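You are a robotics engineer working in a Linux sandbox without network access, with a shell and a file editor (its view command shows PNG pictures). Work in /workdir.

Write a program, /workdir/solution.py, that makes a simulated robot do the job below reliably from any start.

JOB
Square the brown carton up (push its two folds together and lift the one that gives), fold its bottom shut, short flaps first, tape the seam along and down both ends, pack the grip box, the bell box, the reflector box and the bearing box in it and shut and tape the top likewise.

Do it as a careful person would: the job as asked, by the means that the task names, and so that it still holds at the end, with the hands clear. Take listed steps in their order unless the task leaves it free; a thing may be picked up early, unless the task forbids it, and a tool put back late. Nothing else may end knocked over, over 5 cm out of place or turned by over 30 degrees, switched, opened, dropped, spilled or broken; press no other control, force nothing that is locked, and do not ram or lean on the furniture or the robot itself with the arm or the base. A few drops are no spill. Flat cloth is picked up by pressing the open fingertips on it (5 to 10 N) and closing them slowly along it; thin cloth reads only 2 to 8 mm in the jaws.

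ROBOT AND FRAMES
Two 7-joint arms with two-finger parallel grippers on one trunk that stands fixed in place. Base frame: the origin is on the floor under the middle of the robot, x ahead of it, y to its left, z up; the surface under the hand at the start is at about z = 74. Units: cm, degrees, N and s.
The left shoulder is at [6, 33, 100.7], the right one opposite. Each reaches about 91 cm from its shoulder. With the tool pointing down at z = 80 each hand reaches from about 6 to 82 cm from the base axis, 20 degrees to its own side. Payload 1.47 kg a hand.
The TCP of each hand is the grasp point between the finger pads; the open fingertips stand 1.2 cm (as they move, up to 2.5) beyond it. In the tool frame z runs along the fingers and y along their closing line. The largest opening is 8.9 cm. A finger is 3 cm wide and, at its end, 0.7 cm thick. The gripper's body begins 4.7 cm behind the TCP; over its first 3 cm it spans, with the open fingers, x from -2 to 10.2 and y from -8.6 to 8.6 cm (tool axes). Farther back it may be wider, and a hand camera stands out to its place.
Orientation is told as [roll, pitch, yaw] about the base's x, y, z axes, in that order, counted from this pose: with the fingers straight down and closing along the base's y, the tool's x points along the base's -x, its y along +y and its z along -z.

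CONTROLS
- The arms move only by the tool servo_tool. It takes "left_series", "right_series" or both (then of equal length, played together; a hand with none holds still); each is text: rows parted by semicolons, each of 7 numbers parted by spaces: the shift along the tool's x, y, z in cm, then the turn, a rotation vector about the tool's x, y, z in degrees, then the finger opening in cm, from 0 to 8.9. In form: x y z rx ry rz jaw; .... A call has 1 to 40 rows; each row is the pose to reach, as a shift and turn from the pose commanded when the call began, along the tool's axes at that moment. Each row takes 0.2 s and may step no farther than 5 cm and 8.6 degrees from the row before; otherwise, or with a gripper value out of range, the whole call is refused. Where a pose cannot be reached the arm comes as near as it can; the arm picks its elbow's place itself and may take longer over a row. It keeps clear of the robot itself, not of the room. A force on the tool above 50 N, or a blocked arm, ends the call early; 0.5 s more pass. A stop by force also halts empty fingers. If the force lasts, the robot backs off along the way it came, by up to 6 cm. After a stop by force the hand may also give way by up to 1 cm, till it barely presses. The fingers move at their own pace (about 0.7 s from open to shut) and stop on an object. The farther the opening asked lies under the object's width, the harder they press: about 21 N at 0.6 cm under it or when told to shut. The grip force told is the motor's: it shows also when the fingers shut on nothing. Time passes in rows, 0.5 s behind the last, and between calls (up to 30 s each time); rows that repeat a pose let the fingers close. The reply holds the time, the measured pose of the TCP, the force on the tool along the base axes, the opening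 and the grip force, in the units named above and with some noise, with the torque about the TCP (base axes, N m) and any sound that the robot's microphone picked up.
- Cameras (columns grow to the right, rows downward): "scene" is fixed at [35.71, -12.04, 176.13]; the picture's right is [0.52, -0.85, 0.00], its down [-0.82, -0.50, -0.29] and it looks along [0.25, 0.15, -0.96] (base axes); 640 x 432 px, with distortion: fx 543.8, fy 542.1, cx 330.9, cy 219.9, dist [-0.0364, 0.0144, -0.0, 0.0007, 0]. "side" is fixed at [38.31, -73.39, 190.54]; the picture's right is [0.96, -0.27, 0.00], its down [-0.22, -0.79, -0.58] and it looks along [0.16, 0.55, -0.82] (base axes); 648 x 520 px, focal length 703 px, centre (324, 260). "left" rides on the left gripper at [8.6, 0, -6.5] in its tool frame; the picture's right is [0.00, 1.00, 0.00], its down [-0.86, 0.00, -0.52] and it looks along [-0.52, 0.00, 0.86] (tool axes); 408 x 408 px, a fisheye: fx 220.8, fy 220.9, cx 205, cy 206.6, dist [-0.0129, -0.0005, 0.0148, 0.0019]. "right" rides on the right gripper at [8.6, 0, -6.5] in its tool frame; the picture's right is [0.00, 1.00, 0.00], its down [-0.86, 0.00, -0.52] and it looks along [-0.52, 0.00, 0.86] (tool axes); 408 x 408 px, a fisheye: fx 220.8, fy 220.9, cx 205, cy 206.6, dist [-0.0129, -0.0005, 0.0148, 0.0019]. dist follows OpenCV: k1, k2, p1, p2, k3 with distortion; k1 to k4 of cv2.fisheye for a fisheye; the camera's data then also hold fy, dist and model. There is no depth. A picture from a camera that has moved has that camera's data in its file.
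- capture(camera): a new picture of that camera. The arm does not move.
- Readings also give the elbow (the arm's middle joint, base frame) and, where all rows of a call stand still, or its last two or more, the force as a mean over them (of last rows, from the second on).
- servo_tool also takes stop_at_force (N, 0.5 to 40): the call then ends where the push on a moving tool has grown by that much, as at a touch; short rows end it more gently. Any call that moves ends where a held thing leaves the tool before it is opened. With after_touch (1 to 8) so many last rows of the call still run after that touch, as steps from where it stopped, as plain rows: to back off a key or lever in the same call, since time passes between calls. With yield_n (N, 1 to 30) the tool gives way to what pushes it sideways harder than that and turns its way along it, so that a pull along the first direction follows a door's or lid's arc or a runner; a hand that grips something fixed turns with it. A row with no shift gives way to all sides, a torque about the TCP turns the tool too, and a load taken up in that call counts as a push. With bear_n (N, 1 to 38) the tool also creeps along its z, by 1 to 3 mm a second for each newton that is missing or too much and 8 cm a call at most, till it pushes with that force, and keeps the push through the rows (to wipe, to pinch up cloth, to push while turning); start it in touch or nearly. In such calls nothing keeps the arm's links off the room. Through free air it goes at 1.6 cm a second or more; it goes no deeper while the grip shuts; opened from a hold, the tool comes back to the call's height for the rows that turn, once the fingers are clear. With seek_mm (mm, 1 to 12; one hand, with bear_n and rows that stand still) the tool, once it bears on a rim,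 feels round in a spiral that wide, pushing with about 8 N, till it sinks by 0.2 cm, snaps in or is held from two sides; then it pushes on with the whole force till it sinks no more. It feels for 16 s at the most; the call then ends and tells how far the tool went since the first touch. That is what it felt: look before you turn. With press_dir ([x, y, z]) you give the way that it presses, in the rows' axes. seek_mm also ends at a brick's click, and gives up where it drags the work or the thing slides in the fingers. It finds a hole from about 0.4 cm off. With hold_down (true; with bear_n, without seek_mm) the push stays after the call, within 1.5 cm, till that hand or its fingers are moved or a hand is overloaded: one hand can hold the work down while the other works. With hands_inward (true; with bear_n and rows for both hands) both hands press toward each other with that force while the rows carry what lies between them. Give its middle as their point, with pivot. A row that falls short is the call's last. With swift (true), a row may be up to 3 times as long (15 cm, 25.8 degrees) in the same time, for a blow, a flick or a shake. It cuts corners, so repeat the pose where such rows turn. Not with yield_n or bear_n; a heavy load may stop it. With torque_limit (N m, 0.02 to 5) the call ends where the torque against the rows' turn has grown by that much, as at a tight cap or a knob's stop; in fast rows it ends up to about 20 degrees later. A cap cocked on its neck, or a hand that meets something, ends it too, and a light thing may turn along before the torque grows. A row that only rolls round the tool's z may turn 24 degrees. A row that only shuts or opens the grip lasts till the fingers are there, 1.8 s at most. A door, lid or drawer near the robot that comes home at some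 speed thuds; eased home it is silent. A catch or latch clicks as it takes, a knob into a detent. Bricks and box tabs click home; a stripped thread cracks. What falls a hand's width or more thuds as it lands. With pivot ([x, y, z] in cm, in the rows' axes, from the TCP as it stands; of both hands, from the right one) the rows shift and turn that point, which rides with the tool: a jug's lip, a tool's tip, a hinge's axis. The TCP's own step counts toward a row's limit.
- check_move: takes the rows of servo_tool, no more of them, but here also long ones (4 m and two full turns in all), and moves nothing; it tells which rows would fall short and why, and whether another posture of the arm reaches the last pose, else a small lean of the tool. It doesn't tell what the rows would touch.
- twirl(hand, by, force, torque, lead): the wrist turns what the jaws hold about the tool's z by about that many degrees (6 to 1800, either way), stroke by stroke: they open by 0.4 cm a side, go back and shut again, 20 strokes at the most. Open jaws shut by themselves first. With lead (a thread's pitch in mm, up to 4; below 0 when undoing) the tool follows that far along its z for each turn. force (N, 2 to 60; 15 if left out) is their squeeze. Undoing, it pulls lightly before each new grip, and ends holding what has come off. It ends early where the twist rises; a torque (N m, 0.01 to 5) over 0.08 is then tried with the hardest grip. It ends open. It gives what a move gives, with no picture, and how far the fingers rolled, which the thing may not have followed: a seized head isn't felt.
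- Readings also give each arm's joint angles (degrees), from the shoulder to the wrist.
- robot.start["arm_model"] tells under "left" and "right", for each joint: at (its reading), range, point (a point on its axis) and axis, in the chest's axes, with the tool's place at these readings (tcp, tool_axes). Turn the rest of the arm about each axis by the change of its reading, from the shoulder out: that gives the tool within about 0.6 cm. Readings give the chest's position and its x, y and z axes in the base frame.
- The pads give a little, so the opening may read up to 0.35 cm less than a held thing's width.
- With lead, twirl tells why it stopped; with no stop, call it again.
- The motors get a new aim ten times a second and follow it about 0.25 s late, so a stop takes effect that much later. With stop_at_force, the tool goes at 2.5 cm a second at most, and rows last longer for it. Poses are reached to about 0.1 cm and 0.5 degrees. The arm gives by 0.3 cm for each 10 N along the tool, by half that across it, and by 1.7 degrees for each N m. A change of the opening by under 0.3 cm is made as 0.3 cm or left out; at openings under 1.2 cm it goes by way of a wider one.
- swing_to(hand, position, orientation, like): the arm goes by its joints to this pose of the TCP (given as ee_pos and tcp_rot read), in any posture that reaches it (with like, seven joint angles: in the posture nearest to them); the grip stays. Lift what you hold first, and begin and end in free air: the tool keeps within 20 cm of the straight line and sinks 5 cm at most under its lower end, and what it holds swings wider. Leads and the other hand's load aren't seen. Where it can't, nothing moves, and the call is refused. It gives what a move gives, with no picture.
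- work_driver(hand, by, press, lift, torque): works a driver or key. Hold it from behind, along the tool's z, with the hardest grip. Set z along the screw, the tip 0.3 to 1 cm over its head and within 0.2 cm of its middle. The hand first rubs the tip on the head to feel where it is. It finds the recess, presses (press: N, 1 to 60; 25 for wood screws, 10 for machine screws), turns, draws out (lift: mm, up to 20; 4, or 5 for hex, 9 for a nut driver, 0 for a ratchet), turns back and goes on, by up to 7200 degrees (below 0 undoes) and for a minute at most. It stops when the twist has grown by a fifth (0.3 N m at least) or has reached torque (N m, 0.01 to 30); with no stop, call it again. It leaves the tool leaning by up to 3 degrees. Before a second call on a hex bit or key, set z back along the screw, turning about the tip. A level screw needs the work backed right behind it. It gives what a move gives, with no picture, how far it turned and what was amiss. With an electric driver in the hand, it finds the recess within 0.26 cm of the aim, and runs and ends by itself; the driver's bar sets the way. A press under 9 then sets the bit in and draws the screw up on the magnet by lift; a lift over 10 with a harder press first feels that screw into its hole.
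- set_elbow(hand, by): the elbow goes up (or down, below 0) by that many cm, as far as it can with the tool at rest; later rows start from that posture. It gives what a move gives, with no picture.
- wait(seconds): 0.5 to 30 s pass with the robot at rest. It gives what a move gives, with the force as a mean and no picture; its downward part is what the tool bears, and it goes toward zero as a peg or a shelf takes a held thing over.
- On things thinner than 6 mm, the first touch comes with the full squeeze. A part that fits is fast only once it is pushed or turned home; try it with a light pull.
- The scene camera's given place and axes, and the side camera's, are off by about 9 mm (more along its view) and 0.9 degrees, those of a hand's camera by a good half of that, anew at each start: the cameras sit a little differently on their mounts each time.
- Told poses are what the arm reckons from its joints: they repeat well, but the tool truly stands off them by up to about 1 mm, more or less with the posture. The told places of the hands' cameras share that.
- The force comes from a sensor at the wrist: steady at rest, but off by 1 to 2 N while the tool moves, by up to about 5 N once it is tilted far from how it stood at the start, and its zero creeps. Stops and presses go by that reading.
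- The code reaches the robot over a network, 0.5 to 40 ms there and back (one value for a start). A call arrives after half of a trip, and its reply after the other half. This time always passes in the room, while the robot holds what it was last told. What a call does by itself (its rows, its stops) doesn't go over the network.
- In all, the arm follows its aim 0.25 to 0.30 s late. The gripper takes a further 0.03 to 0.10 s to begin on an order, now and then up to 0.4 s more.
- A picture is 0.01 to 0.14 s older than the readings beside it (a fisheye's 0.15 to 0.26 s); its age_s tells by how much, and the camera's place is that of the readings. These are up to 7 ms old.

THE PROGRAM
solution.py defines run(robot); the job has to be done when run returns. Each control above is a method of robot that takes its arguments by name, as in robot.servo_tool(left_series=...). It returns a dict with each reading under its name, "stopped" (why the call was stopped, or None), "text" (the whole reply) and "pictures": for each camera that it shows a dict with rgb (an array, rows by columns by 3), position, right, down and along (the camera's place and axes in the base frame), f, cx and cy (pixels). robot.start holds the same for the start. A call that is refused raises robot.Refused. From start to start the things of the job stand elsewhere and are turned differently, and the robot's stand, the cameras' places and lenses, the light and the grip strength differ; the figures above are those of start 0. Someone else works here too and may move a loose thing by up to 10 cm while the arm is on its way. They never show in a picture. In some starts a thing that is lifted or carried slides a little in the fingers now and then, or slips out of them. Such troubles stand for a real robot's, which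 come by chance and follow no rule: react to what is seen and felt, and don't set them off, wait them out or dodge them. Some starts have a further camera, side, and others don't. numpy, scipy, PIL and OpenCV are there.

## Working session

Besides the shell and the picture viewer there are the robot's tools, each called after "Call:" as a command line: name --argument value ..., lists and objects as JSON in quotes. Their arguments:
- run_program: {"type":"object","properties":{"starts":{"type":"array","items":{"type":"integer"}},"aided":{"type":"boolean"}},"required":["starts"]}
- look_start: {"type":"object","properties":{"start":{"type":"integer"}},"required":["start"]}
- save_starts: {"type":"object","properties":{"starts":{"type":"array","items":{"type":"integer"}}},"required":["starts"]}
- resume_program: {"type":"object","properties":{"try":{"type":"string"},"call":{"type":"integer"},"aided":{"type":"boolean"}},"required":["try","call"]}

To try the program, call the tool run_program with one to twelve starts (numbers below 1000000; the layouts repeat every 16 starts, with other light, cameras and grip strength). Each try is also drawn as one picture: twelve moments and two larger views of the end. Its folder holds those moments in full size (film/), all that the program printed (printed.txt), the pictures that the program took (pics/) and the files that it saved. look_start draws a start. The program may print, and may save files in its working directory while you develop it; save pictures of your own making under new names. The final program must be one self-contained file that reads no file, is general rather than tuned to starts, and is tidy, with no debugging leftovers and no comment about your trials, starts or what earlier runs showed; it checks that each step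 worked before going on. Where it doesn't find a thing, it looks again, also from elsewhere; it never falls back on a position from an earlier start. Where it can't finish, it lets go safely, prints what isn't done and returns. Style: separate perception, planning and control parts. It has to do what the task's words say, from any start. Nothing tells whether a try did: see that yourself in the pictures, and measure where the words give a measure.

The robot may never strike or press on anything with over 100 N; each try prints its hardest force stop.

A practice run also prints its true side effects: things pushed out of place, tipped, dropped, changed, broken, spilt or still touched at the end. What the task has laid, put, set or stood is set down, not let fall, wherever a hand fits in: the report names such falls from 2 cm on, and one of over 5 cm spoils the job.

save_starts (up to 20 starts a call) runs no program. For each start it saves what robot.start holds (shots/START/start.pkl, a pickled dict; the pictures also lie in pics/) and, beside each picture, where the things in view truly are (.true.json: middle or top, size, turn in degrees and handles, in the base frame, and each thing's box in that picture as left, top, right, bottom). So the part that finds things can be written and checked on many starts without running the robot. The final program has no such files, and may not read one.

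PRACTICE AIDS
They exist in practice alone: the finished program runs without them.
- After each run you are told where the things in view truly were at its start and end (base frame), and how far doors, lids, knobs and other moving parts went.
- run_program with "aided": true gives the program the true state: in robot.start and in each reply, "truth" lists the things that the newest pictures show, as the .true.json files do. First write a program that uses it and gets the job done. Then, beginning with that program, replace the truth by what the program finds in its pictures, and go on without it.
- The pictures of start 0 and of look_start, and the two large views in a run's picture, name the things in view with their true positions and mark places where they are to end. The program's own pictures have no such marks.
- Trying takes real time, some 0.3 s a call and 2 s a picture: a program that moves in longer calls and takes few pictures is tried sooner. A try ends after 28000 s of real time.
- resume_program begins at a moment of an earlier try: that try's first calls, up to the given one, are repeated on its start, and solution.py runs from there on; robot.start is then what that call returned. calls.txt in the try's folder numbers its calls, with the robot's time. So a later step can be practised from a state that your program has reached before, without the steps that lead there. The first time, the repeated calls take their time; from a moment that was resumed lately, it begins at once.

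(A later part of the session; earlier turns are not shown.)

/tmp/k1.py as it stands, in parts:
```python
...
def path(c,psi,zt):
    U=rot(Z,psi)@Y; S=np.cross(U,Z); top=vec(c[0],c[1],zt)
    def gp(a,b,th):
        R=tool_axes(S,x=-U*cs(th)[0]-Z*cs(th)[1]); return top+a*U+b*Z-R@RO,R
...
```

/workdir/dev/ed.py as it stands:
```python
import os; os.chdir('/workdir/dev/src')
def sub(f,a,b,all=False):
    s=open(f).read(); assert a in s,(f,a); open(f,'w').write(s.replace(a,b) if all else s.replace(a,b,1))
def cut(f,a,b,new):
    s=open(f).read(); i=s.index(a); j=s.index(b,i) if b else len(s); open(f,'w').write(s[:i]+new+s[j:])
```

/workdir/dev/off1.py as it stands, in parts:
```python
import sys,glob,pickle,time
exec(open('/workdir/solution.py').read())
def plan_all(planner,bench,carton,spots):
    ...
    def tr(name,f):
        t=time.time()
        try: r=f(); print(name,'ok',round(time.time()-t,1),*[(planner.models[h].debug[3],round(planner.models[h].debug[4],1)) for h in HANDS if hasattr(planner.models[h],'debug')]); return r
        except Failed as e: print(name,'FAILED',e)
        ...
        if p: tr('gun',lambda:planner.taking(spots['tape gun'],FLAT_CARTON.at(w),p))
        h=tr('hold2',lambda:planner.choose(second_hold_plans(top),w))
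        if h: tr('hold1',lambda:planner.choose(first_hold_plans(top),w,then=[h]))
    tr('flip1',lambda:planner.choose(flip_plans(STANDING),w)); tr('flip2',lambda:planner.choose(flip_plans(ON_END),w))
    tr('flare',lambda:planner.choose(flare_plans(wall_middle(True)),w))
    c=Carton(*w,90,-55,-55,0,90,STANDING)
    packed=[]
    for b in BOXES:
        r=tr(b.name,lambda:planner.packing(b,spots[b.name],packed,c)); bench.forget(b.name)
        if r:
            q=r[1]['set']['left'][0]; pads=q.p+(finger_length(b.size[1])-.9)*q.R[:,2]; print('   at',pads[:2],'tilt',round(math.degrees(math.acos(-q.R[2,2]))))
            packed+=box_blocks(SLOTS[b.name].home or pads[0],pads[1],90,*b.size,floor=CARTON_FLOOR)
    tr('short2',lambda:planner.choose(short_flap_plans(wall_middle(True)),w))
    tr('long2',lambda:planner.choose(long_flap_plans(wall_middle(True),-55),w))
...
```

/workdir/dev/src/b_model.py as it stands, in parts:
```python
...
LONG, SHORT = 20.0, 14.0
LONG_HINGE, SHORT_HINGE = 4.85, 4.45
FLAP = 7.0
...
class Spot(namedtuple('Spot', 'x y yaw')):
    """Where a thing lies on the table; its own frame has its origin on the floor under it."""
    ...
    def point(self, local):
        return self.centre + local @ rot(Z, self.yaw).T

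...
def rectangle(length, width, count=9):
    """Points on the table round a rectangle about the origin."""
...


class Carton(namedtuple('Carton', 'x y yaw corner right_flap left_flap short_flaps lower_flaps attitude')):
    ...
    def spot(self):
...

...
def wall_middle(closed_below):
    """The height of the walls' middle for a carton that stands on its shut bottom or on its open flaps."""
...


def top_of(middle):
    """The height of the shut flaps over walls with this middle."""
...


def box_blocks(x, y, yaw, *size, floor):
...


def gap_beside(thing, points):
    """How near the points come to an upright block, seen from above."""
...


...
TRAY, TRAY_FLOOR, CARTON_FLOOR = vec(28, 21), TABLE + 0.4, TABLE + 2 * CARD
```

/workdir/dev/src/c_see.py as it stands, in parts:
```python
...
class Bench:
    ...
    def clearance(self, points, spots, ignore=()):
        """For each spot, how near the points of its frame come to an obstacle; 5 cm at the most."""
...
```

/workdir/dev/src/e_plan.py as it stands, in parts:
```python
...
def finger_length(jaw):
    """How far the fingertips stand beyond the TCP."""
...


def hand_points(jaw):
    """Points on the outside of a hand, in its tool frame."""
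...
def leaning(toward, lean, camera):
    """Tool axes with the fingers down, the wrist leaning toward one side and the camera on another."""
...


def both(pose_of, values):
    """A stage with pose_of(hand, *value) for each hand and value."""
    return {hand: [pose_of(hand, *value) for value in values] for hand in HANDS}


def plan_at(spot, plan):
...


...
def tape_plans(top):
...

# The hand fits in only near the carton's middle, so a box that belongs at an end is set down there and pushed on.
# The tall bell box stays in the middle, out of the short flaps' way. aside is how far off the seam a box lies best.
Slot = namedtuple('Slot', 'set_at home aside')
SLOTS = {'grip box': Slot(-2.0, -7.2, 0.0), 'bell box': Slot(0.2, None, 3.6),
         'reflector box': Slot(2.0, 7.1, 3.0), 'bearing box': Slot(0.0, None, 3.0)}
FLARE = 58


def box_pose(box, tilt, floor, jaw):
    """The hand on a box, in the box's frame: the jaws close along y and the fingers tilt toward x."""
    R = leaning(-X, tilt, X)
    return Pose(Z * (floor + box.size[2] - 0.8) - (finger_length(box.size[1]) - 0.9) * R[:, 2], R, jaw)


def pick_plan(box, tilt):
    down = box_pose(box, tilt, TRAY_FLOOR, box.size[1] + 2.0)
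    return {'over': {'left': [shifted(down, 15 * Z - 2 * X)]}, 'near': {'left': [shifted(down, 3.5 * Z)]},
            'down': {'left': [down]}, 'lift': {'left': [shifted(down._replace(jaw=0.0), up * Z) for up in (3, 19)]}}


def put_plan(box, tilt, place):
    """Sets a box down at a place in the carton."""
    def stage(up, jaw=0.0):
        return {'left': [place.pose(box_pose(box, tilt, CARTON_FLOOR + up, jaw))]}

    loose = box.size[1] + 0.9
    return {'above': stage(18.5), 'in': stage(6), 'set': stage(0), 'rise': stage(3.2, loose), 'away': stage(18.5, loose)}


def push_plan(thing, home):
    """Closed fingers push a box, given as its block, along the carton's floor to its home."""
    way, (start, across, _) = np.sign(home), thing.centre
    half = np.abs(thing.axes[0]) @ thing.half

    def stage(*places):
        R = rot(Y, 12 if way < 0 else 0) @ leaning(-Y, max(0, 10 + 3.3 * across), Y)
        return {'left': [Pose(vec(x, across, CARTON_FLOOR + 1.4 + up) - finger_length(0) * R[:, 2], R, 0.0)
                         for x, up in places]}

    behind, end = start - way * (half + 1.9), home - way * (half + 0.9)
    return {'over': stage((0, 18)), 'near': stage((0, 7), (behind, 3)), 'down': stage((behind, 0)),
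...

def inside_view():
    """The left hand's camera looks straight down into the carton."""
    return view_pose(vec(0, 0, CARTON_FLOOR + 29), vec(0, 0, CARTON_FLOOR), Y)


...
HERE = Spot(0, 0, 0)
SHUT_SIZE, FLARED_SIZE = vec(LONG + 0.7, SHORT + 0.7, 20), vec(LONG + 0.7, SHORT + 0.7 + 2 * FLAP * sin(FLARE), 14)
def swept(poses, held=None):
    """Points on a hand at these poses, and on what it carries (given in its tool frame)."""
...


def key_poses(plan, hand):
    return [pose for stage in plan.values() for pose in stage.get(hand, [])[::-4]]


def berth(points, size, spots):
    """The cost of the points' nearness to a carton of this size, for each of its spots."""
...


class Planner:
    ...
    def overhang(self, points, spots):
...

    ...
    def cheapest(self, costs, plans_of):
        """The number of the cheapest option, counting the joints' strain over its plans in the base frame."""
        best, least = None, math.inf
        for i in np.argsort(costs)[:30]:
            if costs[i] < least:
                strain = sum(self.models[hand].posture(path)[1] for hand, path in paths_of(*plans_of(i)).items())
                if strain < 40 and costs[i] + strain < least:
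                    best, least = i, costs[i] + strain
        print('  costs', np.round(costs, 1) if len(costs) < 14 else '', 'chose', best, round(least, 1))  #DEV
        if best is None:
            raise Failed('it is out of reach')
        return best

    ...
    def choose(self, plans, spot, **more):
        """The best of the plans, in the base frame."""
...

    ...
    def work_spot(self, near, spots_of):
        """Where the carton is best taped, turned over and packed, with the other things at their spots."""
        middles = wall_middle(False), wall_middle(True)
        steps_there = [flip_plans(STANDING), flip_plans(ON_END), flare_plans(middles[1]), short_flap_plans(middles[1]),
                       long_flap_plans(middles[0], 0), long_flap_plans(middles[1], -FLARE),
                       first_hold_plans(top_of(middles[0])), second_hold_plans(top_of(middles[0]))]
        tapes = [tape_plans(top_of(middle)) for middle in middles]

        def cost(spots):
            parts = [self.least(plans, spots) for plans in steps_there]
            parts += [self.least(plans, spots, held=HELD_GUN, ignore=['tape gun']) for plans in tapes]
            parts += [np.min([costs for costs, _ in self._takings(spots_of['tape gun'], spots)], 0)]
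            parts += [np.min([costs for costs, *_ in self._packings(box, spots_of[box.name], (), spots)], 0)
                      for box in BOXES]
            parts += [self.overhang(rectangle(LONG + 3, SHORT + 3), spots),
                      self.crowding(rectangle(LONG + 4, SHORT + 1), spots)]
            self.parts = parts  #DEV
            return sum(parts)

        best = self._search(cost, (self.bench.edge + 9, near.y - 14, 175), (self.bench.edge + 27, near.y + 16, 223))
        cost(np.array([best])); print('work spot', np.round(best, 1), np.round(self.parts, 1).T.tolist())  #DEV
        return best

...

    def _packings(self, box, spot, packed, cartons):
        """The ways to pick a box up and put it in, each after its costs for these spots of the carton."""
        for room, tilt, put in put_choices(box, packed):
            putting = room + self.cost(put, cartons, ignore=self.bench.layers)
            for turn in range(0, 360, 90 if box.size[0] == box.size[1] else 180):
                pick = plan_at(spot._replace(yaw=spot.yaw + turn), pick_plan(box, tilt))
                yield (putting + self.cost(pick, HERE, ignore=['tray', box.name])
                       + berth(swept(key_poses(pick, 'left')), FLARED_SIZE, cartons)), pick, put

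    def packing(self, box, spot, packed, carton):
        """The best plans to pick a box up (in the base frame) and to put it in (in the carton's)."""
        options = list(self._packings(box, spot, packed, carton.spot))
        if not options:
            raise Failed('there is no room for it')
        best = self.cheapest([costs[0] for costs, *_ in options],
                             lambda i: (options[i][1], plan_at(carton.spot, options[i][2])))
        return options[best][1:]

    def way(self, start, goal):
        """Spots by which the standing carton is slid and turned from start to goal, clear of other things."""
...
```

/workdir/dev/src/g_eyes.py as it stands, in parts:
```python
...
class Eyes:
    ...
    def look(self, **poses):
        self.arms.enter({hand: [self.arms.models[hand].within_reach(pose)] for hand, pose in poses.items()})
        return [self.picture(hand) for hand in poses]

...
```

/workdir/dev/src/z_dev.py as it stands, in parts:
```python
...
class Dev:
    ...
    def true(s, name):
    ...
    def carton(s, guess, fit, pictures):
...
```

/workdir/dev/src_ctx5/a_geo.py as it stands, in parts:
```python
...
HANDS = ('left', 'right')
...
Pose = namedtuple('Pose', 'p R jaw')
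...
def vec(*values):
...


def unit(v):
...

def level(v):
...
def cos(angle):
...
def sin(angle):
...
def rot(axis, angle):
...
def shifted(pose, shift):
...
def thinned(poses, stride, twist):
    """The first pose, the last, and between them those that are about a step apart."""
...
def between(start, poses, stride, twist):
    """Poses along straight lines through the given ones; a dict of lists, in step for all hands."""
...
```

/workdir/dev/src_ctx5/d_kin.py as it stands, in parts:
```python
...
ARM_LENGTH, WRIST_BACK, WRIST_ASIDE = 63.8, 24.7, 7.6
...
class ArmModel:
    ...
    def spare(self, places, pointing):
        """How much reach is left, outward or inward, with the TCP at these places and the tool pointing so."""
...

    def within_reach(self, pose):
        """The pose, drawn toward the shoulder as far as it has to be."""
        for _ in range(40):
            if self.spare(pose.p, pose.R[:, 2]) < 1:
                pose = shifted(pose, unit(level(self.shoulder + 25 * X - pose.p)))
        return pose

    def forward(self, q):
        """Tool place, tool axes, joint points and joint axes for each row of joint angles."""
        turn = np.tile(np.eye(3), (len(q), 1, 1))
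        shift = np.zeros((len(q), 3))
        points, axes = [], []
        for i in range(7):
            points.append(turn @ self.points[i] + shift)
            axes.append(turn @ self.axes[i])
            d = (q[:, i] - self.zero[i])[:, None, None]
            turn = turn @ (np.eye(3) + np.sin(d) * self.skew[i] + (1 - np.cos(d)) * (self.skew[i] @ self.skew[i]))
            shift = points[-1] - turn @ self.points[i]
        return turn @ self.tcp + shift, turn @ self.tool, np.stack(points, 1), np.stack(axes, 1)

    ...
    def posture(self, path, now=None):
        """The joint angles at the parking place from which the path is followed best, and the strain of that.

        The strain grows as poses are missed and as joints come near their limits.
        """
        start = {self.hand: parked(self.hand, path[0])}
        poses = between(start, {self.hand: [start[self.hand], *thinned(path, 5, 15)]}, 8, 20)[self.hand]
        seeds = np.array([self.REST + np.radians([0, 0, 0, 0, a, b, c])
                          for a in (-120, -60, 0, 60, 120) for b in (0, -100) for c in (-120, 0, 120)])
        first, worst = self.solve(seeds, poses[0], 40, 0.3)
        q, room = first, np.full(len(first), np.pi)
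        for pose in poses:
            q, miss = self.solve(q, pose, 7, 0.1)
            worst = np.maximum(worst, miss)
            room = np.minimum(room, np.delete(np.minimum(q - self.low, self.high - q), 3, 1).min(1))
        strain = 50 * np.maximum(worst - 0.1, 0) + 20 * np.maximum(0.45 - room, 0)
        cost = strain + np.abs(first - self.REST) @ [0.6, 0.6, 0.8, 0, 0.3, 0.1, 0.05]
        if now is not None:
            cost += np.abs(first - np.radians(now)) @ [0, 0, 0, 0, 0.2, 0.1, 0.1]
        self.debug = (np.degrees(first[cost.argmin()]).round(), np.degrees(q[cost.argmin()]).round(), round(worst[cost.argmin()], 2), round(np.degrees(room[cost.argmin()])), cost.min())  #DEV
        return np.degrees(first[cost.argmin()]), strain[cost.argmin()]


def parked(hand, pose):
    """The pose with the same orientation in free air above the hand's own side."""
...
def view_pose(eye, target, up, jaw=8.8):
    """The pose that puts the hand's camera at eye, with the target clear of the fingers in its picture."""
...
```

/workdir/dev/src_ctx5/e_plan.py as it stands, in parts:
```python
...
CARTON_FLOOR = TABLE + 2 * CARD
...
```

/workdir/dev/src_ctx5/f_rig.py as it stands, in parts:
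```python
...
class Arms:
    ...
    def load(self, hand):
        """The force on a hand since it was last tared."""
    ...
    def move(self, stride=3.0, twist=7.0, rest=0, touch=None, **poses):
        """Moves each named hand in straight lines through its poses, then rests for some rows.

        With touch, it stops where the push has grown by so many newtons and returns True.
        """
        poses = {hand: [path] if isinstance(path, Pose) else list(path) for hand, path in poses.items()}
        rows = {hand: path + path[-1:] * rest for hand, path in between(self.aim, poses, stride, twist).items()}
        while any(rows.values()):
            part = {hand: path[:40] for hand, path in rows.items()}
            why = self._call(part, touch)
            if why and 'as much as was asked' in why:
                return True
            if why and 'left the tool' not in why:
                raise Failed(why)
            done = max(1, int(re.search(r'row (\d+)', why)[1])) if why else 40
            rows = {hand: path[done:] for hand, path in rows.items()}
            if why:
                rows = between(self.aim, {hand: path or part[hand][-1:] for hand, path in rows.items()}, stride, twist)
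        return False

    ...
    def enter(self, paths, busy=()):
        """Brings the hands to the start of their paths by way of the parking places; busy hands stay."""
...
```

```bash
cd /tmp/w; for s in 7 5 10 4; do echo == $s; grep -A1 -E "work spot|FAILED|box ok|Error" o$s.txt | grep -vE "^--|^ t|Fit" | cut -c1-170; grep -E "chose" o$s.txt | awk '{printf "%s ", $NF}'; echo; done; python - <<'E'
import json,glob
for f in sorted(glob.glob('/workdir/shots/*/pics/000_scene.true.json'))[:20]:
    T=json.load(open(f)); T=T if isinstance(T,list) else T.get('things',T)
    d={t['name']:t for t in T}
    tr=[t for t in T if 'tray' in t['name']]
    print(f.split('/')[3],[ (t['name'],t.get('centre') or t.get('top'),t.get('size'),t.get('yaw')) for t in tr])
E
```

```text
== 7
work spot [ 59. -21. 187.] [[0.7, 0.8, 0.1, 0.2, 0.0, 0.0, 0.0, 0.0, 0.3, 0.4, 0.4, 72.5, 9.8, 45.3, 8.8, 31.5, 0.0]]
grip box FAILED it is out of reach
  costs  chose 28 9.8
bell box ok 0.2 (58, np.float64(0.9)) (84, np.float64(1.0))
   at [0.2 3.6] tilt 28
reflector box FAILED it is out of reach
  costs [ 2077.9  2082.7  2200.9  2877.6   779.3   607.4  4817.2  8949.2   297.1   181.8 12530.1 31950.3] chose None inf
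bearing box FAILED it is out of reach
  costs [29874.      0.2     0.3     0.4] chose 1 0.2
8.2 9.8 3.5 33.8 12.2 0.0 0.0 0.4 0.3 0.4 0.0 0.0 0.4 0.4 0.0 0.2 0.7 0.8 0.1 inf 9.8 inf inf 0.2 0.0 
== 5
work spot [ 58.   -4.6 195. ] [[1.4, 1.9, 0.0, 0.3, 0.0, 0.0, 0.0, 0.0, 0.5, 0.6, 0.1, 2.9, 1.1, 8.2, 2.5, 0.0, 0.1]]
grip box ok 0.3 (79, np.float64(0.7)) (82, np.float64(1.0))
   at [-2.  0.] tilt 12
bell box ok 0.4 (81, np.float64(0.8)) (82, np.float64(1.0))
   at [ 0.2 -3.6] tilt 0
reflector box ok 0.3 (82, np.float64(0.8)) (82, np.float64(1.0))
   at [2. 3.] tilt 24
bearing box ok 0.4 (55, np.float64(1.0)) (82, np.float64(1.0))
   at [0.  3.3] tilt 28
0.1 0.6 0.0 0.9 0.0 0.0 0.0 0.3 0.5 0.1 0.0 0.0 0.6 0.1 0.0 0.1 3.3 6.2 0.0 2.9 1.1 8.4 2.4 0.3 0.0 
== 10
work spot [ 54.5 -17.  196.3] [[0.5, 0.6, 0.0, 0.2, 0.0, 0.0, 0.0, 0.0, 0.3, 0.4, 1.5, 4.3, 2.5, 6.0, 1.0, 0.3, 0.0]]
grip box ok 0.1 (69, np.float64(0.7)) (81, np.float64(1.0))
   at [-2.  0.] tilt 12
bell box ok 0.2 (69, np.float64(0.9)) (81, np.float64(1.0))
   at [0.2 3.6] tilt 28
reflector box ok 0.2 (72, np.float64(0.7)) (81, np.float64(1.0))
   at [ 2. -3.] tilt 4
bearing box ok 0.2 (56, np.float64(0.8)) (81, np.float64(1.0))
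   at [ 0.   -2.85] tilt 4
0.1 0.2 0.0 4.5 0.0 0.0 0.0 0.2 0.3 1.5 0.0 0.2 0.4 1.5 0.0 0.1 1.3 2.0 0.0 4.3 2.5 8.7 2.8 0.2 0.0 
== 4
work spot [ 60.5 -15.  188.3] [[0.6, 0.7, 0.0, 0.2, 0.0, 0.0, 0.0, 0.0, 0.3, 0.4, 0.6, 15.1, 4.2, 9.2, 7.0, 5.0, 0.0]]
grip box ok 0.1 (61, np.float64(0.7)) (84, np.float64(1.0))
   at [-2.    0.15] tilt 16
bell box ok 0.2 (64, np.float64(0.7)) (84, np.float64(1.0))
   at [0.2 3.6] tilt 28
reflector box ok 0.2 (66, np.float64(0.7)) (84, np.float64(1.0))
   at [ 2. -3.] tilt 4
bearing box FAILED it is out of reach
  costs [132158.9      0.7      0.2      0.3] chose 2 0.2
0.2 1.1 0.1 1.8 0.3 0.0 0.0 0.3 0.3 0.6 0.0 0.0 0.4 0.6 0.0 0.1 1.5 1.7 0.0 15.1 4.2 17.0 inf 0.2 0.0 
0 [('black spares tray', [57.8, 21.1, 74.7], [21.0, 28.0, 1.4], 177.0)]
1 [('black spares tray', [60.3, 10.6, 74.7], [21.0, 28.0, 1.4], 91.0)]
10 [('black spares tray', [63.8, 13.0, 74.7], [21.0, 28.0, 1.4], 95.0)]
11 [('black spares tray', [66.6, 31.3, 74.7], [21.0, 28.0, 1.4], 0.0)]
12 [('black spares tray', [68.5, 11.3, 74.7], [21.0, 28.0, 1.4], 90.0)]
13 [('black spares tray', [65.3, 23.4, 74.7], [21.0, 28.0, 1.4], -94.0)]
14 [('black spares tray', [59.5, 12.0, 74.7], [21.0, 28.0, 1.4], -90.0)]
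15 [('black spares tray', [59.5, 12.5, 74.7], [21.0, 28.0, 1.4], -2.0)]
2 [('black spares tray', [61.9, 27.5, 74.7], [21.0, 28.0, 1.4], 3.0)]
3 [('black spares tray', [60.8, 18.8, 74.7], [21.0, 28.0, 1.4], -98.0)]
4 [('black spares tray', [71.4, 13.3, 74.7], [21.0, 28.0, 1.4], -83.0)]
5 [('black spares tray', [58.3, 22.8, 74.7], [21.0, 28.0, 1.4], -108.0)]
6 [('black spares tray', [59.6, 10.1, 74.7], [21.0, 28.0, 1.4], -4.0)]
7 [('black spares tray', [68.5, 6.4, 74.7], [21.0, 28.0, 1.4], -77.0)]
8 [('black spares tray', [61.3, 26.5, 74.7], [21.0, 28.0, 1.4], -94.0)]
9 [('black spares tray', [57.0, 10.9, 74.7], [21.0, 28.0, 1.4], -95.0)]
```

```bash
cd /tmp/w; python - <<'E'
import json,glob,math
for s in range(16):
    T=json.load(open(f'/workdir/shots/{s}/pics/000_scene.true.json')); T=T if isinstance(T,list) else T.get('things',T)
    d={t['name']:t for t in T}
    try:
        T2=json.load(open(f'/workdir/shots/{s}/pics/000_side.true.json')); T2=T2 if isinstance(T2,list) else T2.get('things',T2); d={**{t['name']:t for t in T2},**d}
    except FileNotFoundError: pass
    o=''
    for n in ('grip','bell','reflector','bearing'):
        t=d.get(n+' box')
        if not t: o+=' '*28; continue
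        x,y,_=t['centre']; yaw=t['yaw']+(90 if t['size'][1]>t['size'][0] else 0)
        o+=f" {n[:3]}({x:3.0f},{y:3.0f}) r{math.hypot(x-6,y-33):3.0f} a{(yaw-math.degrees(math.atan2(y-33,x-6))+90)%180-90:4.0f} |"
    g=d.get('red tape gun'); print(f'{s:2d}',o,g and g['handles'][0][:2],g and g['yaw'])
E
cat o7.txt | cut -c1-220 | sed -n '7,60p' | grep -vE "^ t"; python - <<'E'
import cv2,numpy as np
cv2.imwrite('/tmp/m.png',cv2.resize(np.vstack([np.hstack([cv2.imread(f'/tmp/w/b{s}.png') for s in r]) for r in ((7,4),(10,5))]),None,fx=2,fy=2,interpolation=0))
E
```

```text
 0  gri( 62, 15) r 59 a -75 | bel( 63, 28) r 57 a   2 | ref( 53, 29) r 48 a -88 | bea( 53, 16) r 50 a  17 | [53.0, -49.2] 7.0
 1  gri( 55,  6) r 56 a  30 | bel( 68,  6) r 67 a -66 | ref( 68, 16) r 64 a  17 | bea( 55, 15) r 52 a -69 | None None
 2  gri( 57, 33) r 51 a -87 | bel( 58, 20) r 53 a  17 | ref( 67, 20) r 62 a -75 | bea( 66, 33) r 60 a   3 | None None
 3  gri( 67, 23) r 62 a   2 | bel( 54, 24) r 49 a -88 | ref( 53, 15) r 50 a  13 | bea( 65, 13) r 62 a -80 | None None
 4  gri( 76, 18) r 72 a  19 | bel( 63, 17) r 60 a -67 | ref( 64,  8) r 64 a  30 | bea( 77,  9) r 75 a -64 | None None
 5  gri( 65, 25) r 60 a -11 | bel( 53, 29) r 47 a  76 | ref( 50, 21) r 45 a  -2 | bea( 62, 17) r 58 a  88 | [51.6, -44.1] 22.0
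 6  gri( 56, 16) r 52 a -75 | bel( 55,  3) r 57 a  28 | ref( 64,  2) r 66 a -66 | bea( 65, 15) r 61 a  13 | None None
 7  gri( 73, 12) r 70 a  30 | bel( 60,  9) r 59 a -53 | ref( 62,  0) r 65 a  43 | bea( 74,  3) r 75 a -53 | None None
 8  gri( 67, 31) r 61 a  -2 | bel( 54, 32) r 48 a  88 | ref( 54, 22) r 49 a   9 | bea( 66, 21) r 61 a -83 | None None
 9  gri( 63, 15) r 60 a  13 | bel( 50, 16) r 47 a -74 | ref( 49,  7) r 50 a  26 | bea( 62,  6) r 62 a -69 | [55.0, -60.6] 26.0
10  gri( 59,  8) r 58 a  30 | bel( 72,  9) r 70 a -65 | ref( 71, 18) r 67 a  18 | bea( 58, 17) r 55 a -68 | None None
11  gri( 62, 37) r 56 a  86 | bel( 62, 24) r 57 a   9 | ref( 71, 24) r 66 a -82 | bea( 71, 36) r 65 a  -3 | None None
12  gri( 63,  7) r 63 a  25 | bel( 76,  7) r 75 a -70 | ref( 76, 16) r 72 a  13 | bea( 64, 16) r 60 a -74 | [56.6, -50.0] -13.0
13  gri( 71, 27) r 65 a   1 | bel( 58, 28) r 52 a -89 | ref( 57, 19) r 53 a  11 | bea( 70, 18) r 66 a -81 | [56.5, -46.4] 9.0
14  gri( 65, 16) r 61 a  16 | bel( 52, 16) r 49 a -70 | ref( 52,  7) r 53 a  29 | bea( 64,  7) r 64 a -66 | None None
15  gri( 55, 18) r 51 a -75 | bel( 55,  5) r 56 a  28 | ref( 64,  5) r 64 a -66 | bea( 64, 17) r 61 a  13 | None None
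bearing box Fit(values=array([ 74.49,   2.69, -77.14,   4.6 ,   4.6 ,   3.  ]), share=0.851528384279476, count=195)
edge 50.0 13.791023254394531
opening spot [[66.7, -28.2, 55.7], [57.0, -25.5, 93.3]] [[132158.9, 132160.0, 132287.5, 132158.8, 0.2, 0.8, 0.2, 0.0], [9.8, 3.5, 23.5, 12.2, 4.0, 2.3, 2.4, 1.7]]
  costs [21370.    282.5     8.2] chose 2 8.2
slide ok 0.5 (43, np.float64(0.8)) (54, np.float64(0.9))
  costs [9.8] chose 0 9.8
open ok 0.5 (59, np.float64(0.7)) (83, np.float64(0.8))
  costs [3.5] chose 0 3.5
over ok 0.6 (58, np.float64(0.7)) (84, np.float64(0.9))
  costs [132.2  23.5 440.3  41.4] chose 1 33.8
stand ok 0.7 (20, np.float64(3.2)) (24, np.float64(11.9))
  costs [12.2 11.2 11.3 11.4] chose 0 12.2
short ok 2.2 (38, np.float64(0.9)) (83, np.float64(1.0))
work spot [ 59. -21. 187.] [[0.7, 0.8, 0.1, 0.2, 0.0, 0.0, 0.0, 0.0, 0.3, 0.4, 0.4, 72.5, 9.8, 45.3, 8.8, 31.5, 0.0]]
  costs [0.] chose 0 0.0
drag ok 0.2 (38, np.float64(0.9)) (83, np.float64(0.9))
  costs [0.  0.1 0.2] chose 0 0.0
long ok 0.3 (81, np.float64(0.9)) (79, np.float64(1.0))
  costs [132164.       0.8      0.4      0.5] chose 2 0.4
reshort ok 0.4 (29, np.float64(0.9)) (84, np.float64(0.9))
  costs [2.1 0.7 0.3] chose 2 0.3
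tape ok 0.3 (29, np.float64(0.9)) (62, np.float64(1.2))
  costs [  271.5     1.  83024.5     0.4     0.4     0.6] chose 3 0.4
gun ok 0.4 (29, np.float64(0.9)) (64, np.float64(0.8))
  costs [0.  0.1 0.3] chose 0 0.0
hold2 ok 0.2 (82, np.float64(1.0)) (64, np.float64(0.8))
  costs [  0.    0.3   0.2 101.7] chose 0 0.0
hold1 ok 0.2 (40, np.float64(0.8)) (64, np.float64(0.8))
  costs [2.  0.8 0.4] chose 2 0.4
tape ok 0.3 (40, np.float64(0.8)) (67, np.float64(1.2))
  costs [  271.5     1.  83024.5     0.4     0.4     0.6] chose 3 0.4
gun ok 0.5 (40, np.float64(0.8)) (70, np.float64(0.8))
  costs [0.  0.1 0.2] chose 0 0.0
hold2 ok 0.1 (79, np.float64(1.0)) (70, np.float64(0.8))
  costs [ 0.   0.2  0.2 25.1] chose 1 0.2
hold1 ok 0.4 (68, np.float64(0.7)) (70, np.float64(0.8))
  costs [10.6 10.7  1.5  1.6  0.7  0.7 42.3 42.4  3.7  3.8  1.3  1.4] chose 5 0.7
flip1 ok 0.6 (29, np.float64(1.2)) (68, np.float64(1.2))
  costs [11.2  9.5  3.1  1.5  3.   0.8 30.1 29.9  3.1  2.9  1.6  1.4] chose 5 0.8
flip2 ok 0.7 (26, np.float64(1.2)) (65, np.float64(1.2))
  costs [0.1 0.1 0.2] chose 0 0.1
flare ok 0.4 (81, np.float64(0.8)) (84, np.float64(1.0))
  costs [ 7013.2  7033.3  2044.1  2264.6   660.   1569.9   199.4  3787.5    72.5 14016.3] chose None inf
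grip box FAILED it is out of reach
  costs  chose 28 9.8
bell box ok 0.2 (58, np.float64(0.9)) (84, np.float64(1.0))
   at [0.2 3.6] tilt 28
  costs [178.7 178.9  74.6  73.8] chose None inf
reflector box FAILED it is out of reach
  costs [ 2077.9  2082.7  2200.9  2877.6   779.3   607.4  4817.2  8949.2   297.1   181.8 12530.1 31950.3] chose None inf
bearing box FAILED it is out of reach
  costs [29874.      0.2     0.3     0.4] chose 1 0.2
```

View /tmp/m.png

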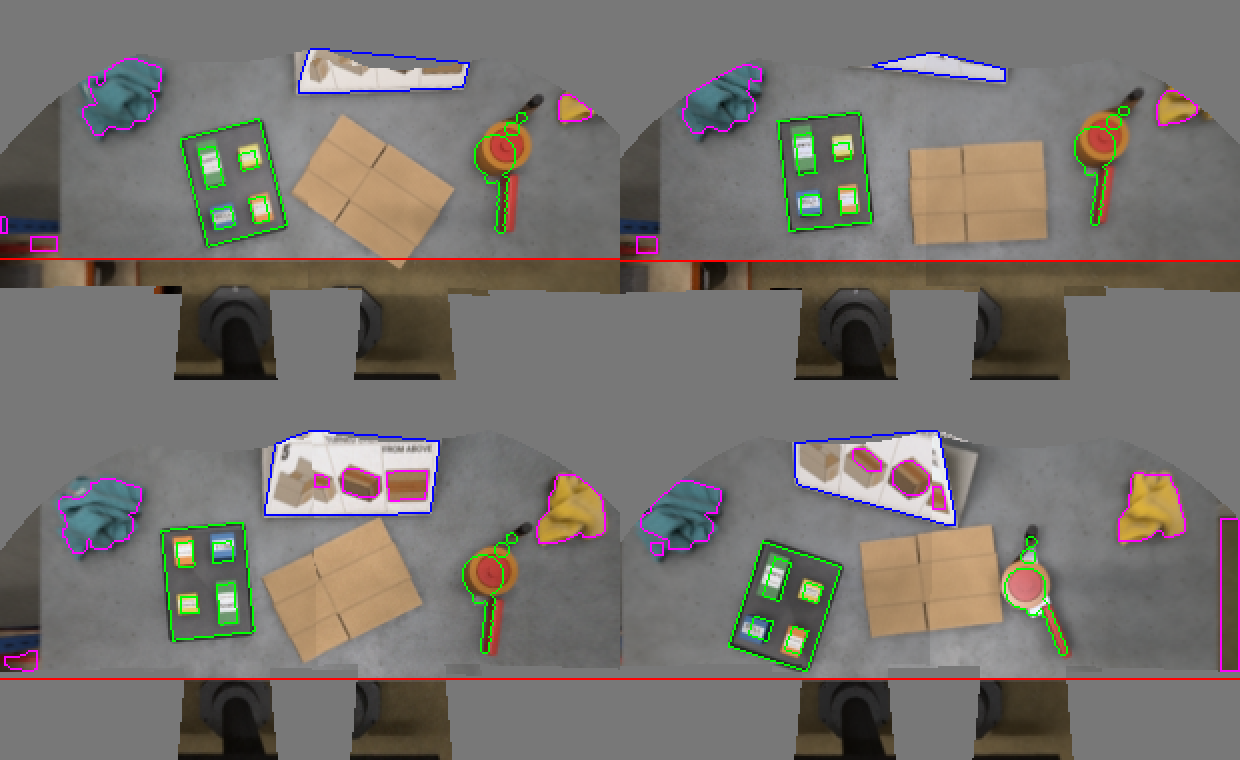

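```bash
cd /workdir/dev; cat > /tmp/p3.py <<'E'
exec(open('/workdir/dev/ed.py').read())
sub('e_plan.py','''def both(pose_of, values):''','''def tipped(pose, toward, angle):
    """The pose with its wrist tipped toward a side, about the pads."""
    R = rot(np.cross(Z, toward), angle) @ pose.R
    return Pose(pose.p + 1.5 * (pose.R[:, 2] - R[:, 2]), R, pose.jaw)


def both(pose_of, values):''')
cut('e_plan.py','# The hand fits in only near','def inside_view(','''# The hand fits in only near the carton's middle, so a box that belongs at an end is set down there and pushed on.
# The tall bell box stays in the middle, out of the short flaps' way.
Slot = namedtuple('Slot', 'set_at across home')
SLOTS = {'grip box': Slot(-1.5, 0.3, -7.2), 'bell box': Slot(0.2, -3.6, None),
         'reflector box': Slot(1.5, 3.0, 7.1), 'bearing box': Slot(0.0, 3.0, None)}
FLARE = 58


def box_pose(box, tilt, floor, jaw):
    """The hand on a box, in the box's frame: the jaws close along y and the fingers tilt toward x."""
    R = leaning(-X, tilt, X)
    return Pose(Z * (floor + box.size[2] - 0.8) - (finger_length(box.size[1]) - 0.9) * R[:, 2], R, jaw)


def pick_plan(box, tilt, spot, toward, lean):
    """Takes a box from its spot (in the base frame); the wrist leans toward the shoulder, and more so higher up."""
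    down = tipped(spot.pose(box_pose(box, tilt, TRAY_FLOOR, box.size[1] + 2.0)), toward, lean)
    near, over = shifted(down, 3.5 * Z), tipped(shifted(down, 19 * Z), toward, 12)
    return {'over': {'left': [over]}, 'near': {'left': [near]}, 'down': {'left': [down]},
            'lift': {'left': [pose._replace(jaw=0.0) for pose in (near, over)]}}


def put_plan(box, tilt, roll, place):
    """Sets a box down at a place in the carton; the wrist rolls toward the robot, and leans more higher up."""
    def pose(up, jaw=0.0):
        return tipped(place.pose(box_pose(box, tilt, CARTON_FLOOR + up, jaw)), X, roll)

    loose = box.size[1] + 0.9
    above = tipped(pose(18.5), X - Y, 14)
    stages = {'above': [above], 'in': [pose(6.5)], 'set': [pose(box.size[1] / 2 * sin(roll))],
              'rise': [pose(3.2, loose)], 'away': [pose(6.5, loose), above._replace(jaw=loose)]}
    return {name: {'left': poses} for name, poses in stages.items()}


def push_plan(thing, home):
    """Closed fingers push a box, given as its block, along the carton's floor to its home."""
    def pose(x, up):
        R = rot(Y, max(0, 12 - 3 * x)) @ leaning(-Y, np.clip(14 + 3.8 * across, 0, 26), Y)
        return Pose(vec(x, across, CARTON_FLOOR + 1.4 + up) - finger_length(0) * R[:, 2], R, 0.0)

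    way, (start, across, _) = np.sign(home), thing.centre
    half = np.abs(thing.axes[0]) @ thing.half
    behind, end, over = start - way * (half + 2.1), home - way * (half + 0.9), tipped(pose(0, 18), X - Y, 10)
    stages = {'over': [over], 'near': [pose(0, 7), pose(behind, 3)], 'down': [pose(behind, 0)], 'push': [pose(end, 0)],
              'away': [pose(end - 2 * way, 0.5), pose(0, 5), over]}
    return {name: {'left': poses} for name, poses in stages.items()}


def free_places(box, packed):
    """Places to set a box down in the carton beside the packed blocks, each after its cost."""
    def cost(place):
        points = np.vstack([place.point(body), place.point(fingers), place._replace(x=slot.home or place.x).point(body)])
        gap = min([(SHORT - length) / 2 - abs(place.y)] + [gap_beside(thing, points) for thing in packed])
        return 4 * math.exp(-gap / 0.3) + min(abs(place.y - slot.across), 3) + abs(place.x - slot.set_at) / 2

    slot, (length, width, _) = SLOTS[box.name], box.size
    body, fingers = rectangle(length, width), rectangle(3, width + 3.2)
    places = [min((Spot(x, y, 90) for y in np.arange(-28, 29) * 0.15), key=cost) for x in np.arange(-2, 2.1, 0.5)]
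    return [(cost(place), place) for place in places]


def room_inside(plan):
    """How near the left hand comes to the walls of the open carton and to its flaps, the long ones flared."""
    poses = [plan[name]['left'][0] for name in ('set', 'rise', 'in')]
    points = np.vstack([pose.p + hand_points(poses[1].jaw) @ pose.R.T for pose in poses])
    above = points[:, 2] - wall_middle(True) - LONG_HINGE
    beside = SHORT / 2 - np.abs(points[:, 1])
    beside = np.maximum(np.maximum(beside, beside * cos(FLARE) + above * sin(FLARE)), above - FLAP * cos(FLARE))
    return min(beside.min(), np.maximum(LONG / 2 - np.abs(points[:, 0]), above - FLAP).min())


def put_choices(box, tilt, places):
    """The ways to put a box in with the hand at this tilt, each after its cost."""
    for roll in (0, 8):
        plans = [put_plan(box, tilt, roll, place) for _, place in places]
        costs = [cost + 4 * math.exp(-room_inside(plan) / 0.5) for (cost, _), plan in zip(places, plans)]
        if min(costs) < 9:
            yield min(costs) + tilt / 60 + roll / 10, plans[np.argmin(costs)]


''')
sub('e_plan.py',"    return view_pose(vec(0, 0, CARTON_FLOOR + 29), vec(0, 0, CARTON_FLOOR), Y)","    return view_pose(vec(1, -1, CARTON_FLOOR + 29), vec(0, 0, CARTON_FLOOR), Y)")
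cut('e_plan.py','    def _packings(','    def packing(','''    def _picks(self, box, tilt, spot, cartons):
        """The ways to pick a box up at this tilt, each after its costs for these spots of the carton."""
        toward = level(self.models['left'].shoulder - spot.centre)
        for turn in range(0, 360, 90 if box.size[0] == box.size[1] else 180):
            plans = [pick_plan(box, tilt, spot._replace(yaw=spot.yaw + turn), toward, lean) for lean in (0, 6, 12)]
            costs = [self.cost(plan, HERE, ignore=['tray', box.name])[0] + 0.7 * i for i, plan in enumerate(plans)]
            plan = plans[np.argmin(costs)]
            yield min(costs) + berth(swept(key_poses(plan, 'left')), FLARED_SIZE, cartons), plan

    def _packings(self, box, spot, packed, cartons):
        """The pairs of plans to pick a box up and put it in, each after its costs for these spots of the carton."""
        places = free_places(box, packed)
        for tilt in range(0, 29, 4):
            puts = [(room + self.cost(plan, cartons, ignore=self.bench.layers), plan)
                    for room, plan in put_choices(box, tilt, places)]
            for picking, pick in self._picks(box, tilt, spot, cartons) if puts else ():
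                yield from ((picking + putting, pick, put) for putting, put in puts)

''')
sub('e_plan.py','''            parts += [self.overhang(rectangle(LONG + 3''','''            parts += [self.cost(plan, spots, ignore=self.bench.layers) for plan in pushes]
            parts += [self.overhang(rectangle(LONG + 3''')
sub('e_plan.py','''        tapes = [tape_plans(top_of(middle)) for middle in middles]
''','''        tapes = [tape_plans(top_of(middle)) for middle in middles]
        pushes = [push_plan(*box_blocks(slot.set_at, slot.across, 90, *box.size, floor=0), slot.home)
                  for box in BOXES for slot in [SLOTS[box.name]] if slot.home]
''')
sub('g_eyes.py','''self.arms.enter({hand: [self.arms.models[hand].within_reach(pose)]''','''self.arms.enter({hand: [self.arms.models[hand].within_reach(pose)]''')
f='../off1.py'
sub(f,"try: r=f(); print(name,'ok',round(time.time()-t,1),*[(planner.models[h].debug[3],round(planner.models[h].debug[4],1)) for h in HANDS if hasattr(planner.models[h],'debug')]); return r",
"""try:
            with contextlib.redirect_stdout(io.StringIO()) as o: r=f()
            c=o.getvalue().split()[-1] if o.getvalue() else ''
            P=[r] if isinstance(r,dict) else [r[0],plan_at(r[2],r[1])]; bad=[]
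            for p in P:
              for k,st in p.items():
                for h,ps in st.items():
                    sp=min(planner.models[h].spare(q.p,q.R[:,2]) for q in ps)
                    if sp<0.8: bad.append(f'{k}/{h[0]} spare {sp:.1f}')
                    for L in bench.layers:
                        if L==name or (name in ('tape','gun') and L=='tape gun') or ('box' in name and L=='tray'): continue
                        cl=bench.clearance(swept(ps),np.zeros((1,3)),[x for x in bench.layers if x!=L])[0]
                        if cl<0.7: bad.append(f'{k}/{h[0]} {L} {cl:.1f}')
            if (c and float(c)>2.5) or bad: print(' ',name,c,'; '.join(bad))
            return r""")
sub(f,"import sys,","import io,sys,")
sub(f,"lambda:planner.packing(b,spots[b.name],packed,c))","lambda:(*planner.packing(b,spots[b.name],packed,c),w))")
sub(f,"            packed+=box_blocks","            if SLOTS[b.name].home: tr('push',lambda:planner.choose([push_plan(*box_blocks(pads[0],pads[1],90,*b.size,floor=0),SLOTS[b.name].home)],w,ignore=bench.layers))\n            packed+=box_blocks")
sub(f,"print('   at',pads[:2],'tilt',round(math.degrees(math.acos(-q.R[2,2]))))","print('     ',b.name,'at',pads[:2],'z',q.R[:,2],'room %.1f'%room_inside(r[1]))")
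E
python /tmp/p3.py && python mk3.py; cd /tmp/w; cat > /tmp/off.sh <<'E'
cd /tmp/w; echo "$@" | tr ' ' '\n' | OMP_NUM_THREADS=1 xargs -P2 -I{} sh -c 'python /workdir/dev/off1.py {} > o{}.txt 2>&1'
for s in "$@"; do echo == $s; grep -vE "Fit|^ t |^edge" o$s.txt | cut -c1-260; done
E
time sh /tmp/off.sh 7 4 5 10 8
```

```text
ok 2219 lines
== 7
opening spot [[66.7, -28.2, 55.7], [57.0, -25.5, 93.3]] [[132158.9, 132160.0, 132287.5, 132158.8, 0.2, 0.8, 0.2, 0.0], [9.8, 3.5, 23.5, 12.2, 4.0, 2.3, 2.4, 1.7]]
  slide 8.2 over/l spare -0.1; near/l spare -0.2; press/l spare -0.3; slide/l spare -0.3
  open 9.8 down/l tray 0.5; down/l tray rim 0.5
  over 3.5 over/l spare 0.7; raise/l spare 0.4
  stand 33.8 loose/r spare 0.6; away/r spare -1.4
  short 12.2 away/l spare -0.8
work spot [ 60.5 -21.  183. ] [[0.6, 0.7, 0.1, 0.3, 0.1, 0.0, 0.0, 0.0, 0.5, 0.7, 0.4, 11.3, 6.3, 9.0, 3.8, 0.9, 0.4, 4.2, 0.0]]
  grip box 11.3 in/l spare 0.5; set/l spare 0.7; rise/l spare 0.7; away/l spare 0.5
      grip box at [-1.49  0.3 ] z [-0.13  0.28 -0.95] room 0.0
  bell box 6.1 
      bell box at [ 0.52 -3.45] z [-0.14  0.14 -0.98] room 0.3
  reflector box 27.7 
      reflector box at [0.5  3.15] z [-0.13  0.34 -0.93] room 1.4
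  bearing box 3.9 
      bearing box at [0.01 3.  ] z [-0.12  0.47 -0.87] room 0.6
== 4
opening spot [[66.2, -24.7, 92.7], [56.5, -18.7, 93.3]] [[11.1, 674.2, 6707.3, 2286.1, 0.0, 0.0, 0.0, 0.0], [1.1, 0.1, 1.8, 0.3, 4.0, 0.1, 0.0, 1.1]]
work spot [ 61.5 -15.  185.7] [[0.6, 0.7, 0.1, 0.3, 0.0, 0.0, 0.0, 0.0, 0.4, 0.6, 0.6, 4.9, 3.0, 7.4, 3.0, 0.1, 0.0, 1.3, 0.0]]
  grip box 4.9 
      grip box at [-1.49  0.3 ] z [-0.14  0.21 -0.97] room 0.8
  bell box 3.0 
      bell box at [ 0.52 -3.45] z [-0.14  0.07 -0.99] room 1.0
  reflector box 7.9 
      reflector box at [1.5  3.15] z [ 0.    0.34 -0.94] room 1.2
  bearing box 3.1 
      bearing box at [0. 3.] z [ 0.    0.41 -0.91] room 1.0
== 5
opening spot [[64.2, -13.2, 96.8], [51.5, -9.2, 81.7]] [[150.6, 27.4, 1608.1, 2.7, 0.0, 4.8, 1.2, 0.0], [0.6, 0.0, 0.9, 0.0, 0.2, 0.1, 0.1, 1.6]]
work spot [ 58.   -4.6 195. ] [[1.4, 1.9, 0.0, 0.3, 0.0, 0.0, 0.0, 0.0, 0.5, 0.6, 0.1, 2.2, 1.1, 8.0, 2.4, 0.0, 0.0, 0.0, 0.1]]
  tape 0.5 near/r spare 0.6
  flip1 3.3 
  flip2 6.2 
      grip box at [-1.5  0.3] z [ 0.    0.14 -0.99] room 1.0
      bell box at [ 0.5  -3.45] z [ 0.  0. -1.] room 1.5
  reflector box 8.0 
      reflector box at [1.5  3.15] z [ 0.    0.41 -0.91] room 1.2
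  bearing box 2.6 
      bearing box at [0. 3.] z [ 0.    0.47 -0.88] room 0.6
== 10
opening spot [[62.0, -20.7, 116.1], [50.0, -20.7, 96.7]] [[375.3, 1246.4, 132200.2, 149.4, 0.0, 4.8, 1.2, 0.0], [0.2, 0.0, 0.8, 0.0, 0.3, 0.1, 0.1, 1.5]]
  stand 4.5 
work spot [ 54.5 -17.9 195. ] [[0.5, 0.6, 0.0, 0.2, 0.0, 0.0, 0.0, 0.0, 0.3, 0.4, 1.5, 2.9, 2.3, 5.4, 0.8, 0.0, 0.0, 0.3, 0.0]]
  grip box 2.9 
      grip box at [-1.5  0.3] z [ 0.    0.21 -0.98] room 0.8
      bell box at [ 0.5  -3.45] z [ 0.  0. -1.] room 1.5
  reflector box 6.0 
      reflector box at [1.5  3.15] z [ 0.    0.28 -0.96] room 0.8
      bearing box at [0. 3.] z [ 0.    0.34 -0.94] room 1.5
== 8
opening spot [[64.1, -12.4, 62.5], [58.0, -9.8, 83.3]] [[60.3, 446.2, 132161.0, 1324.7, 0.0, 0.0, 0.0, 0.0], [0.0, 0.0, 0.3, 0.1, 0.0, 0.0, 0.0, 1.0]]
work spot [ 62.5  -1.9 184.3] [[0.4, 0.6, 0.0, 0.4, 0.0, 0.0, 0.0, 0.0, 0.4, 0.6, 0.0, 2.9, 1.4, 6.3, 0.8, 0.0, 0.0, 0.0, 0.0]]
  tape 0.4 near/r spare 0.1
  grip box 2.9 
      grip box at [-1.5  0.3] z [ 0.    0.14 -0.99] room 1.0
      bell box at [ 0.5  -3.45] z [ 0.  0. -1.] room 1.5
  reflector box 11.3 down/l tray rim 0.5
      reflector box at [1.5  3.15] z [ 0.    0.34 -0.94] room 1.2
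      bearing box at [0. 3.] z [ 0.    0.34 -0.94] room 1.5
real	0m44.670s
user	1m16.304s
sys	0m0.743s
```

```bash
cd /workdir/dev; cat > /tmp/p4.py <<'E'
exec(open('/workdir/dev/ed.py').read())
sub('e_plan.py',"for pose in stage.get(hand, [])[::-4]]","for poses in [stage.get(hand, [])] for pose in poses[:0:-4] + poses[:1]]")
cut('d_kin.py','    def within_reach(','    def forward(','''    def within_reach(self, pose, margin=1.0):
        """The pose, drawn toward the shoulder as far as it has to be."""
        for _ in range(6):
            lack = margin - self.spare(pose.p, pose.R[:, 2])
            if lack > 0:
                pose = shifted(pose, lack * unit(level(self.shoulder + 25 * X - pose.p + WRIST_BACK * pose.R[:, 2])))
        return pose

''')
sub('f_rig.py','''        rows = {hand: path + path[-1:] * rest''','''        poses = {hand: [self.models[hand].within_reach(pose, -0.6) for pose in path] for hand, path in poses.items()}
        rows = {hand: path + path[-1:] * rest''')
sub('d_kin.py',"        start = {self.hand: parked(self.hand, path[0])}\n        poses = between(start, {self.hand: [start[self.hand], *thinned(path, 5, 15)]}, 8, 20)[self.hand]\n",
"        start = {self.hand: parked(self.hand, path[0])}\n        path = [self.within_reach(pose, 0) for pose in thinned(path, 5, 15)]\n        poses = between(start, {self.hand: [start[self.hand], *path]}, 8, 20)[self.hand]\n")
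sub('e_plan.py',"if strain < 40 and costs[i] + strain < least:","if strain < 40 and costs[i] + strain < least:")
sub('e_plan.py',"best, least = None, math.inf\n","best, least = None, 100\n")
E
python /tmp/p4.py; python mk3.py from=034:9
```

```text
try 034_start8 call 308
ok 2222 lines
```

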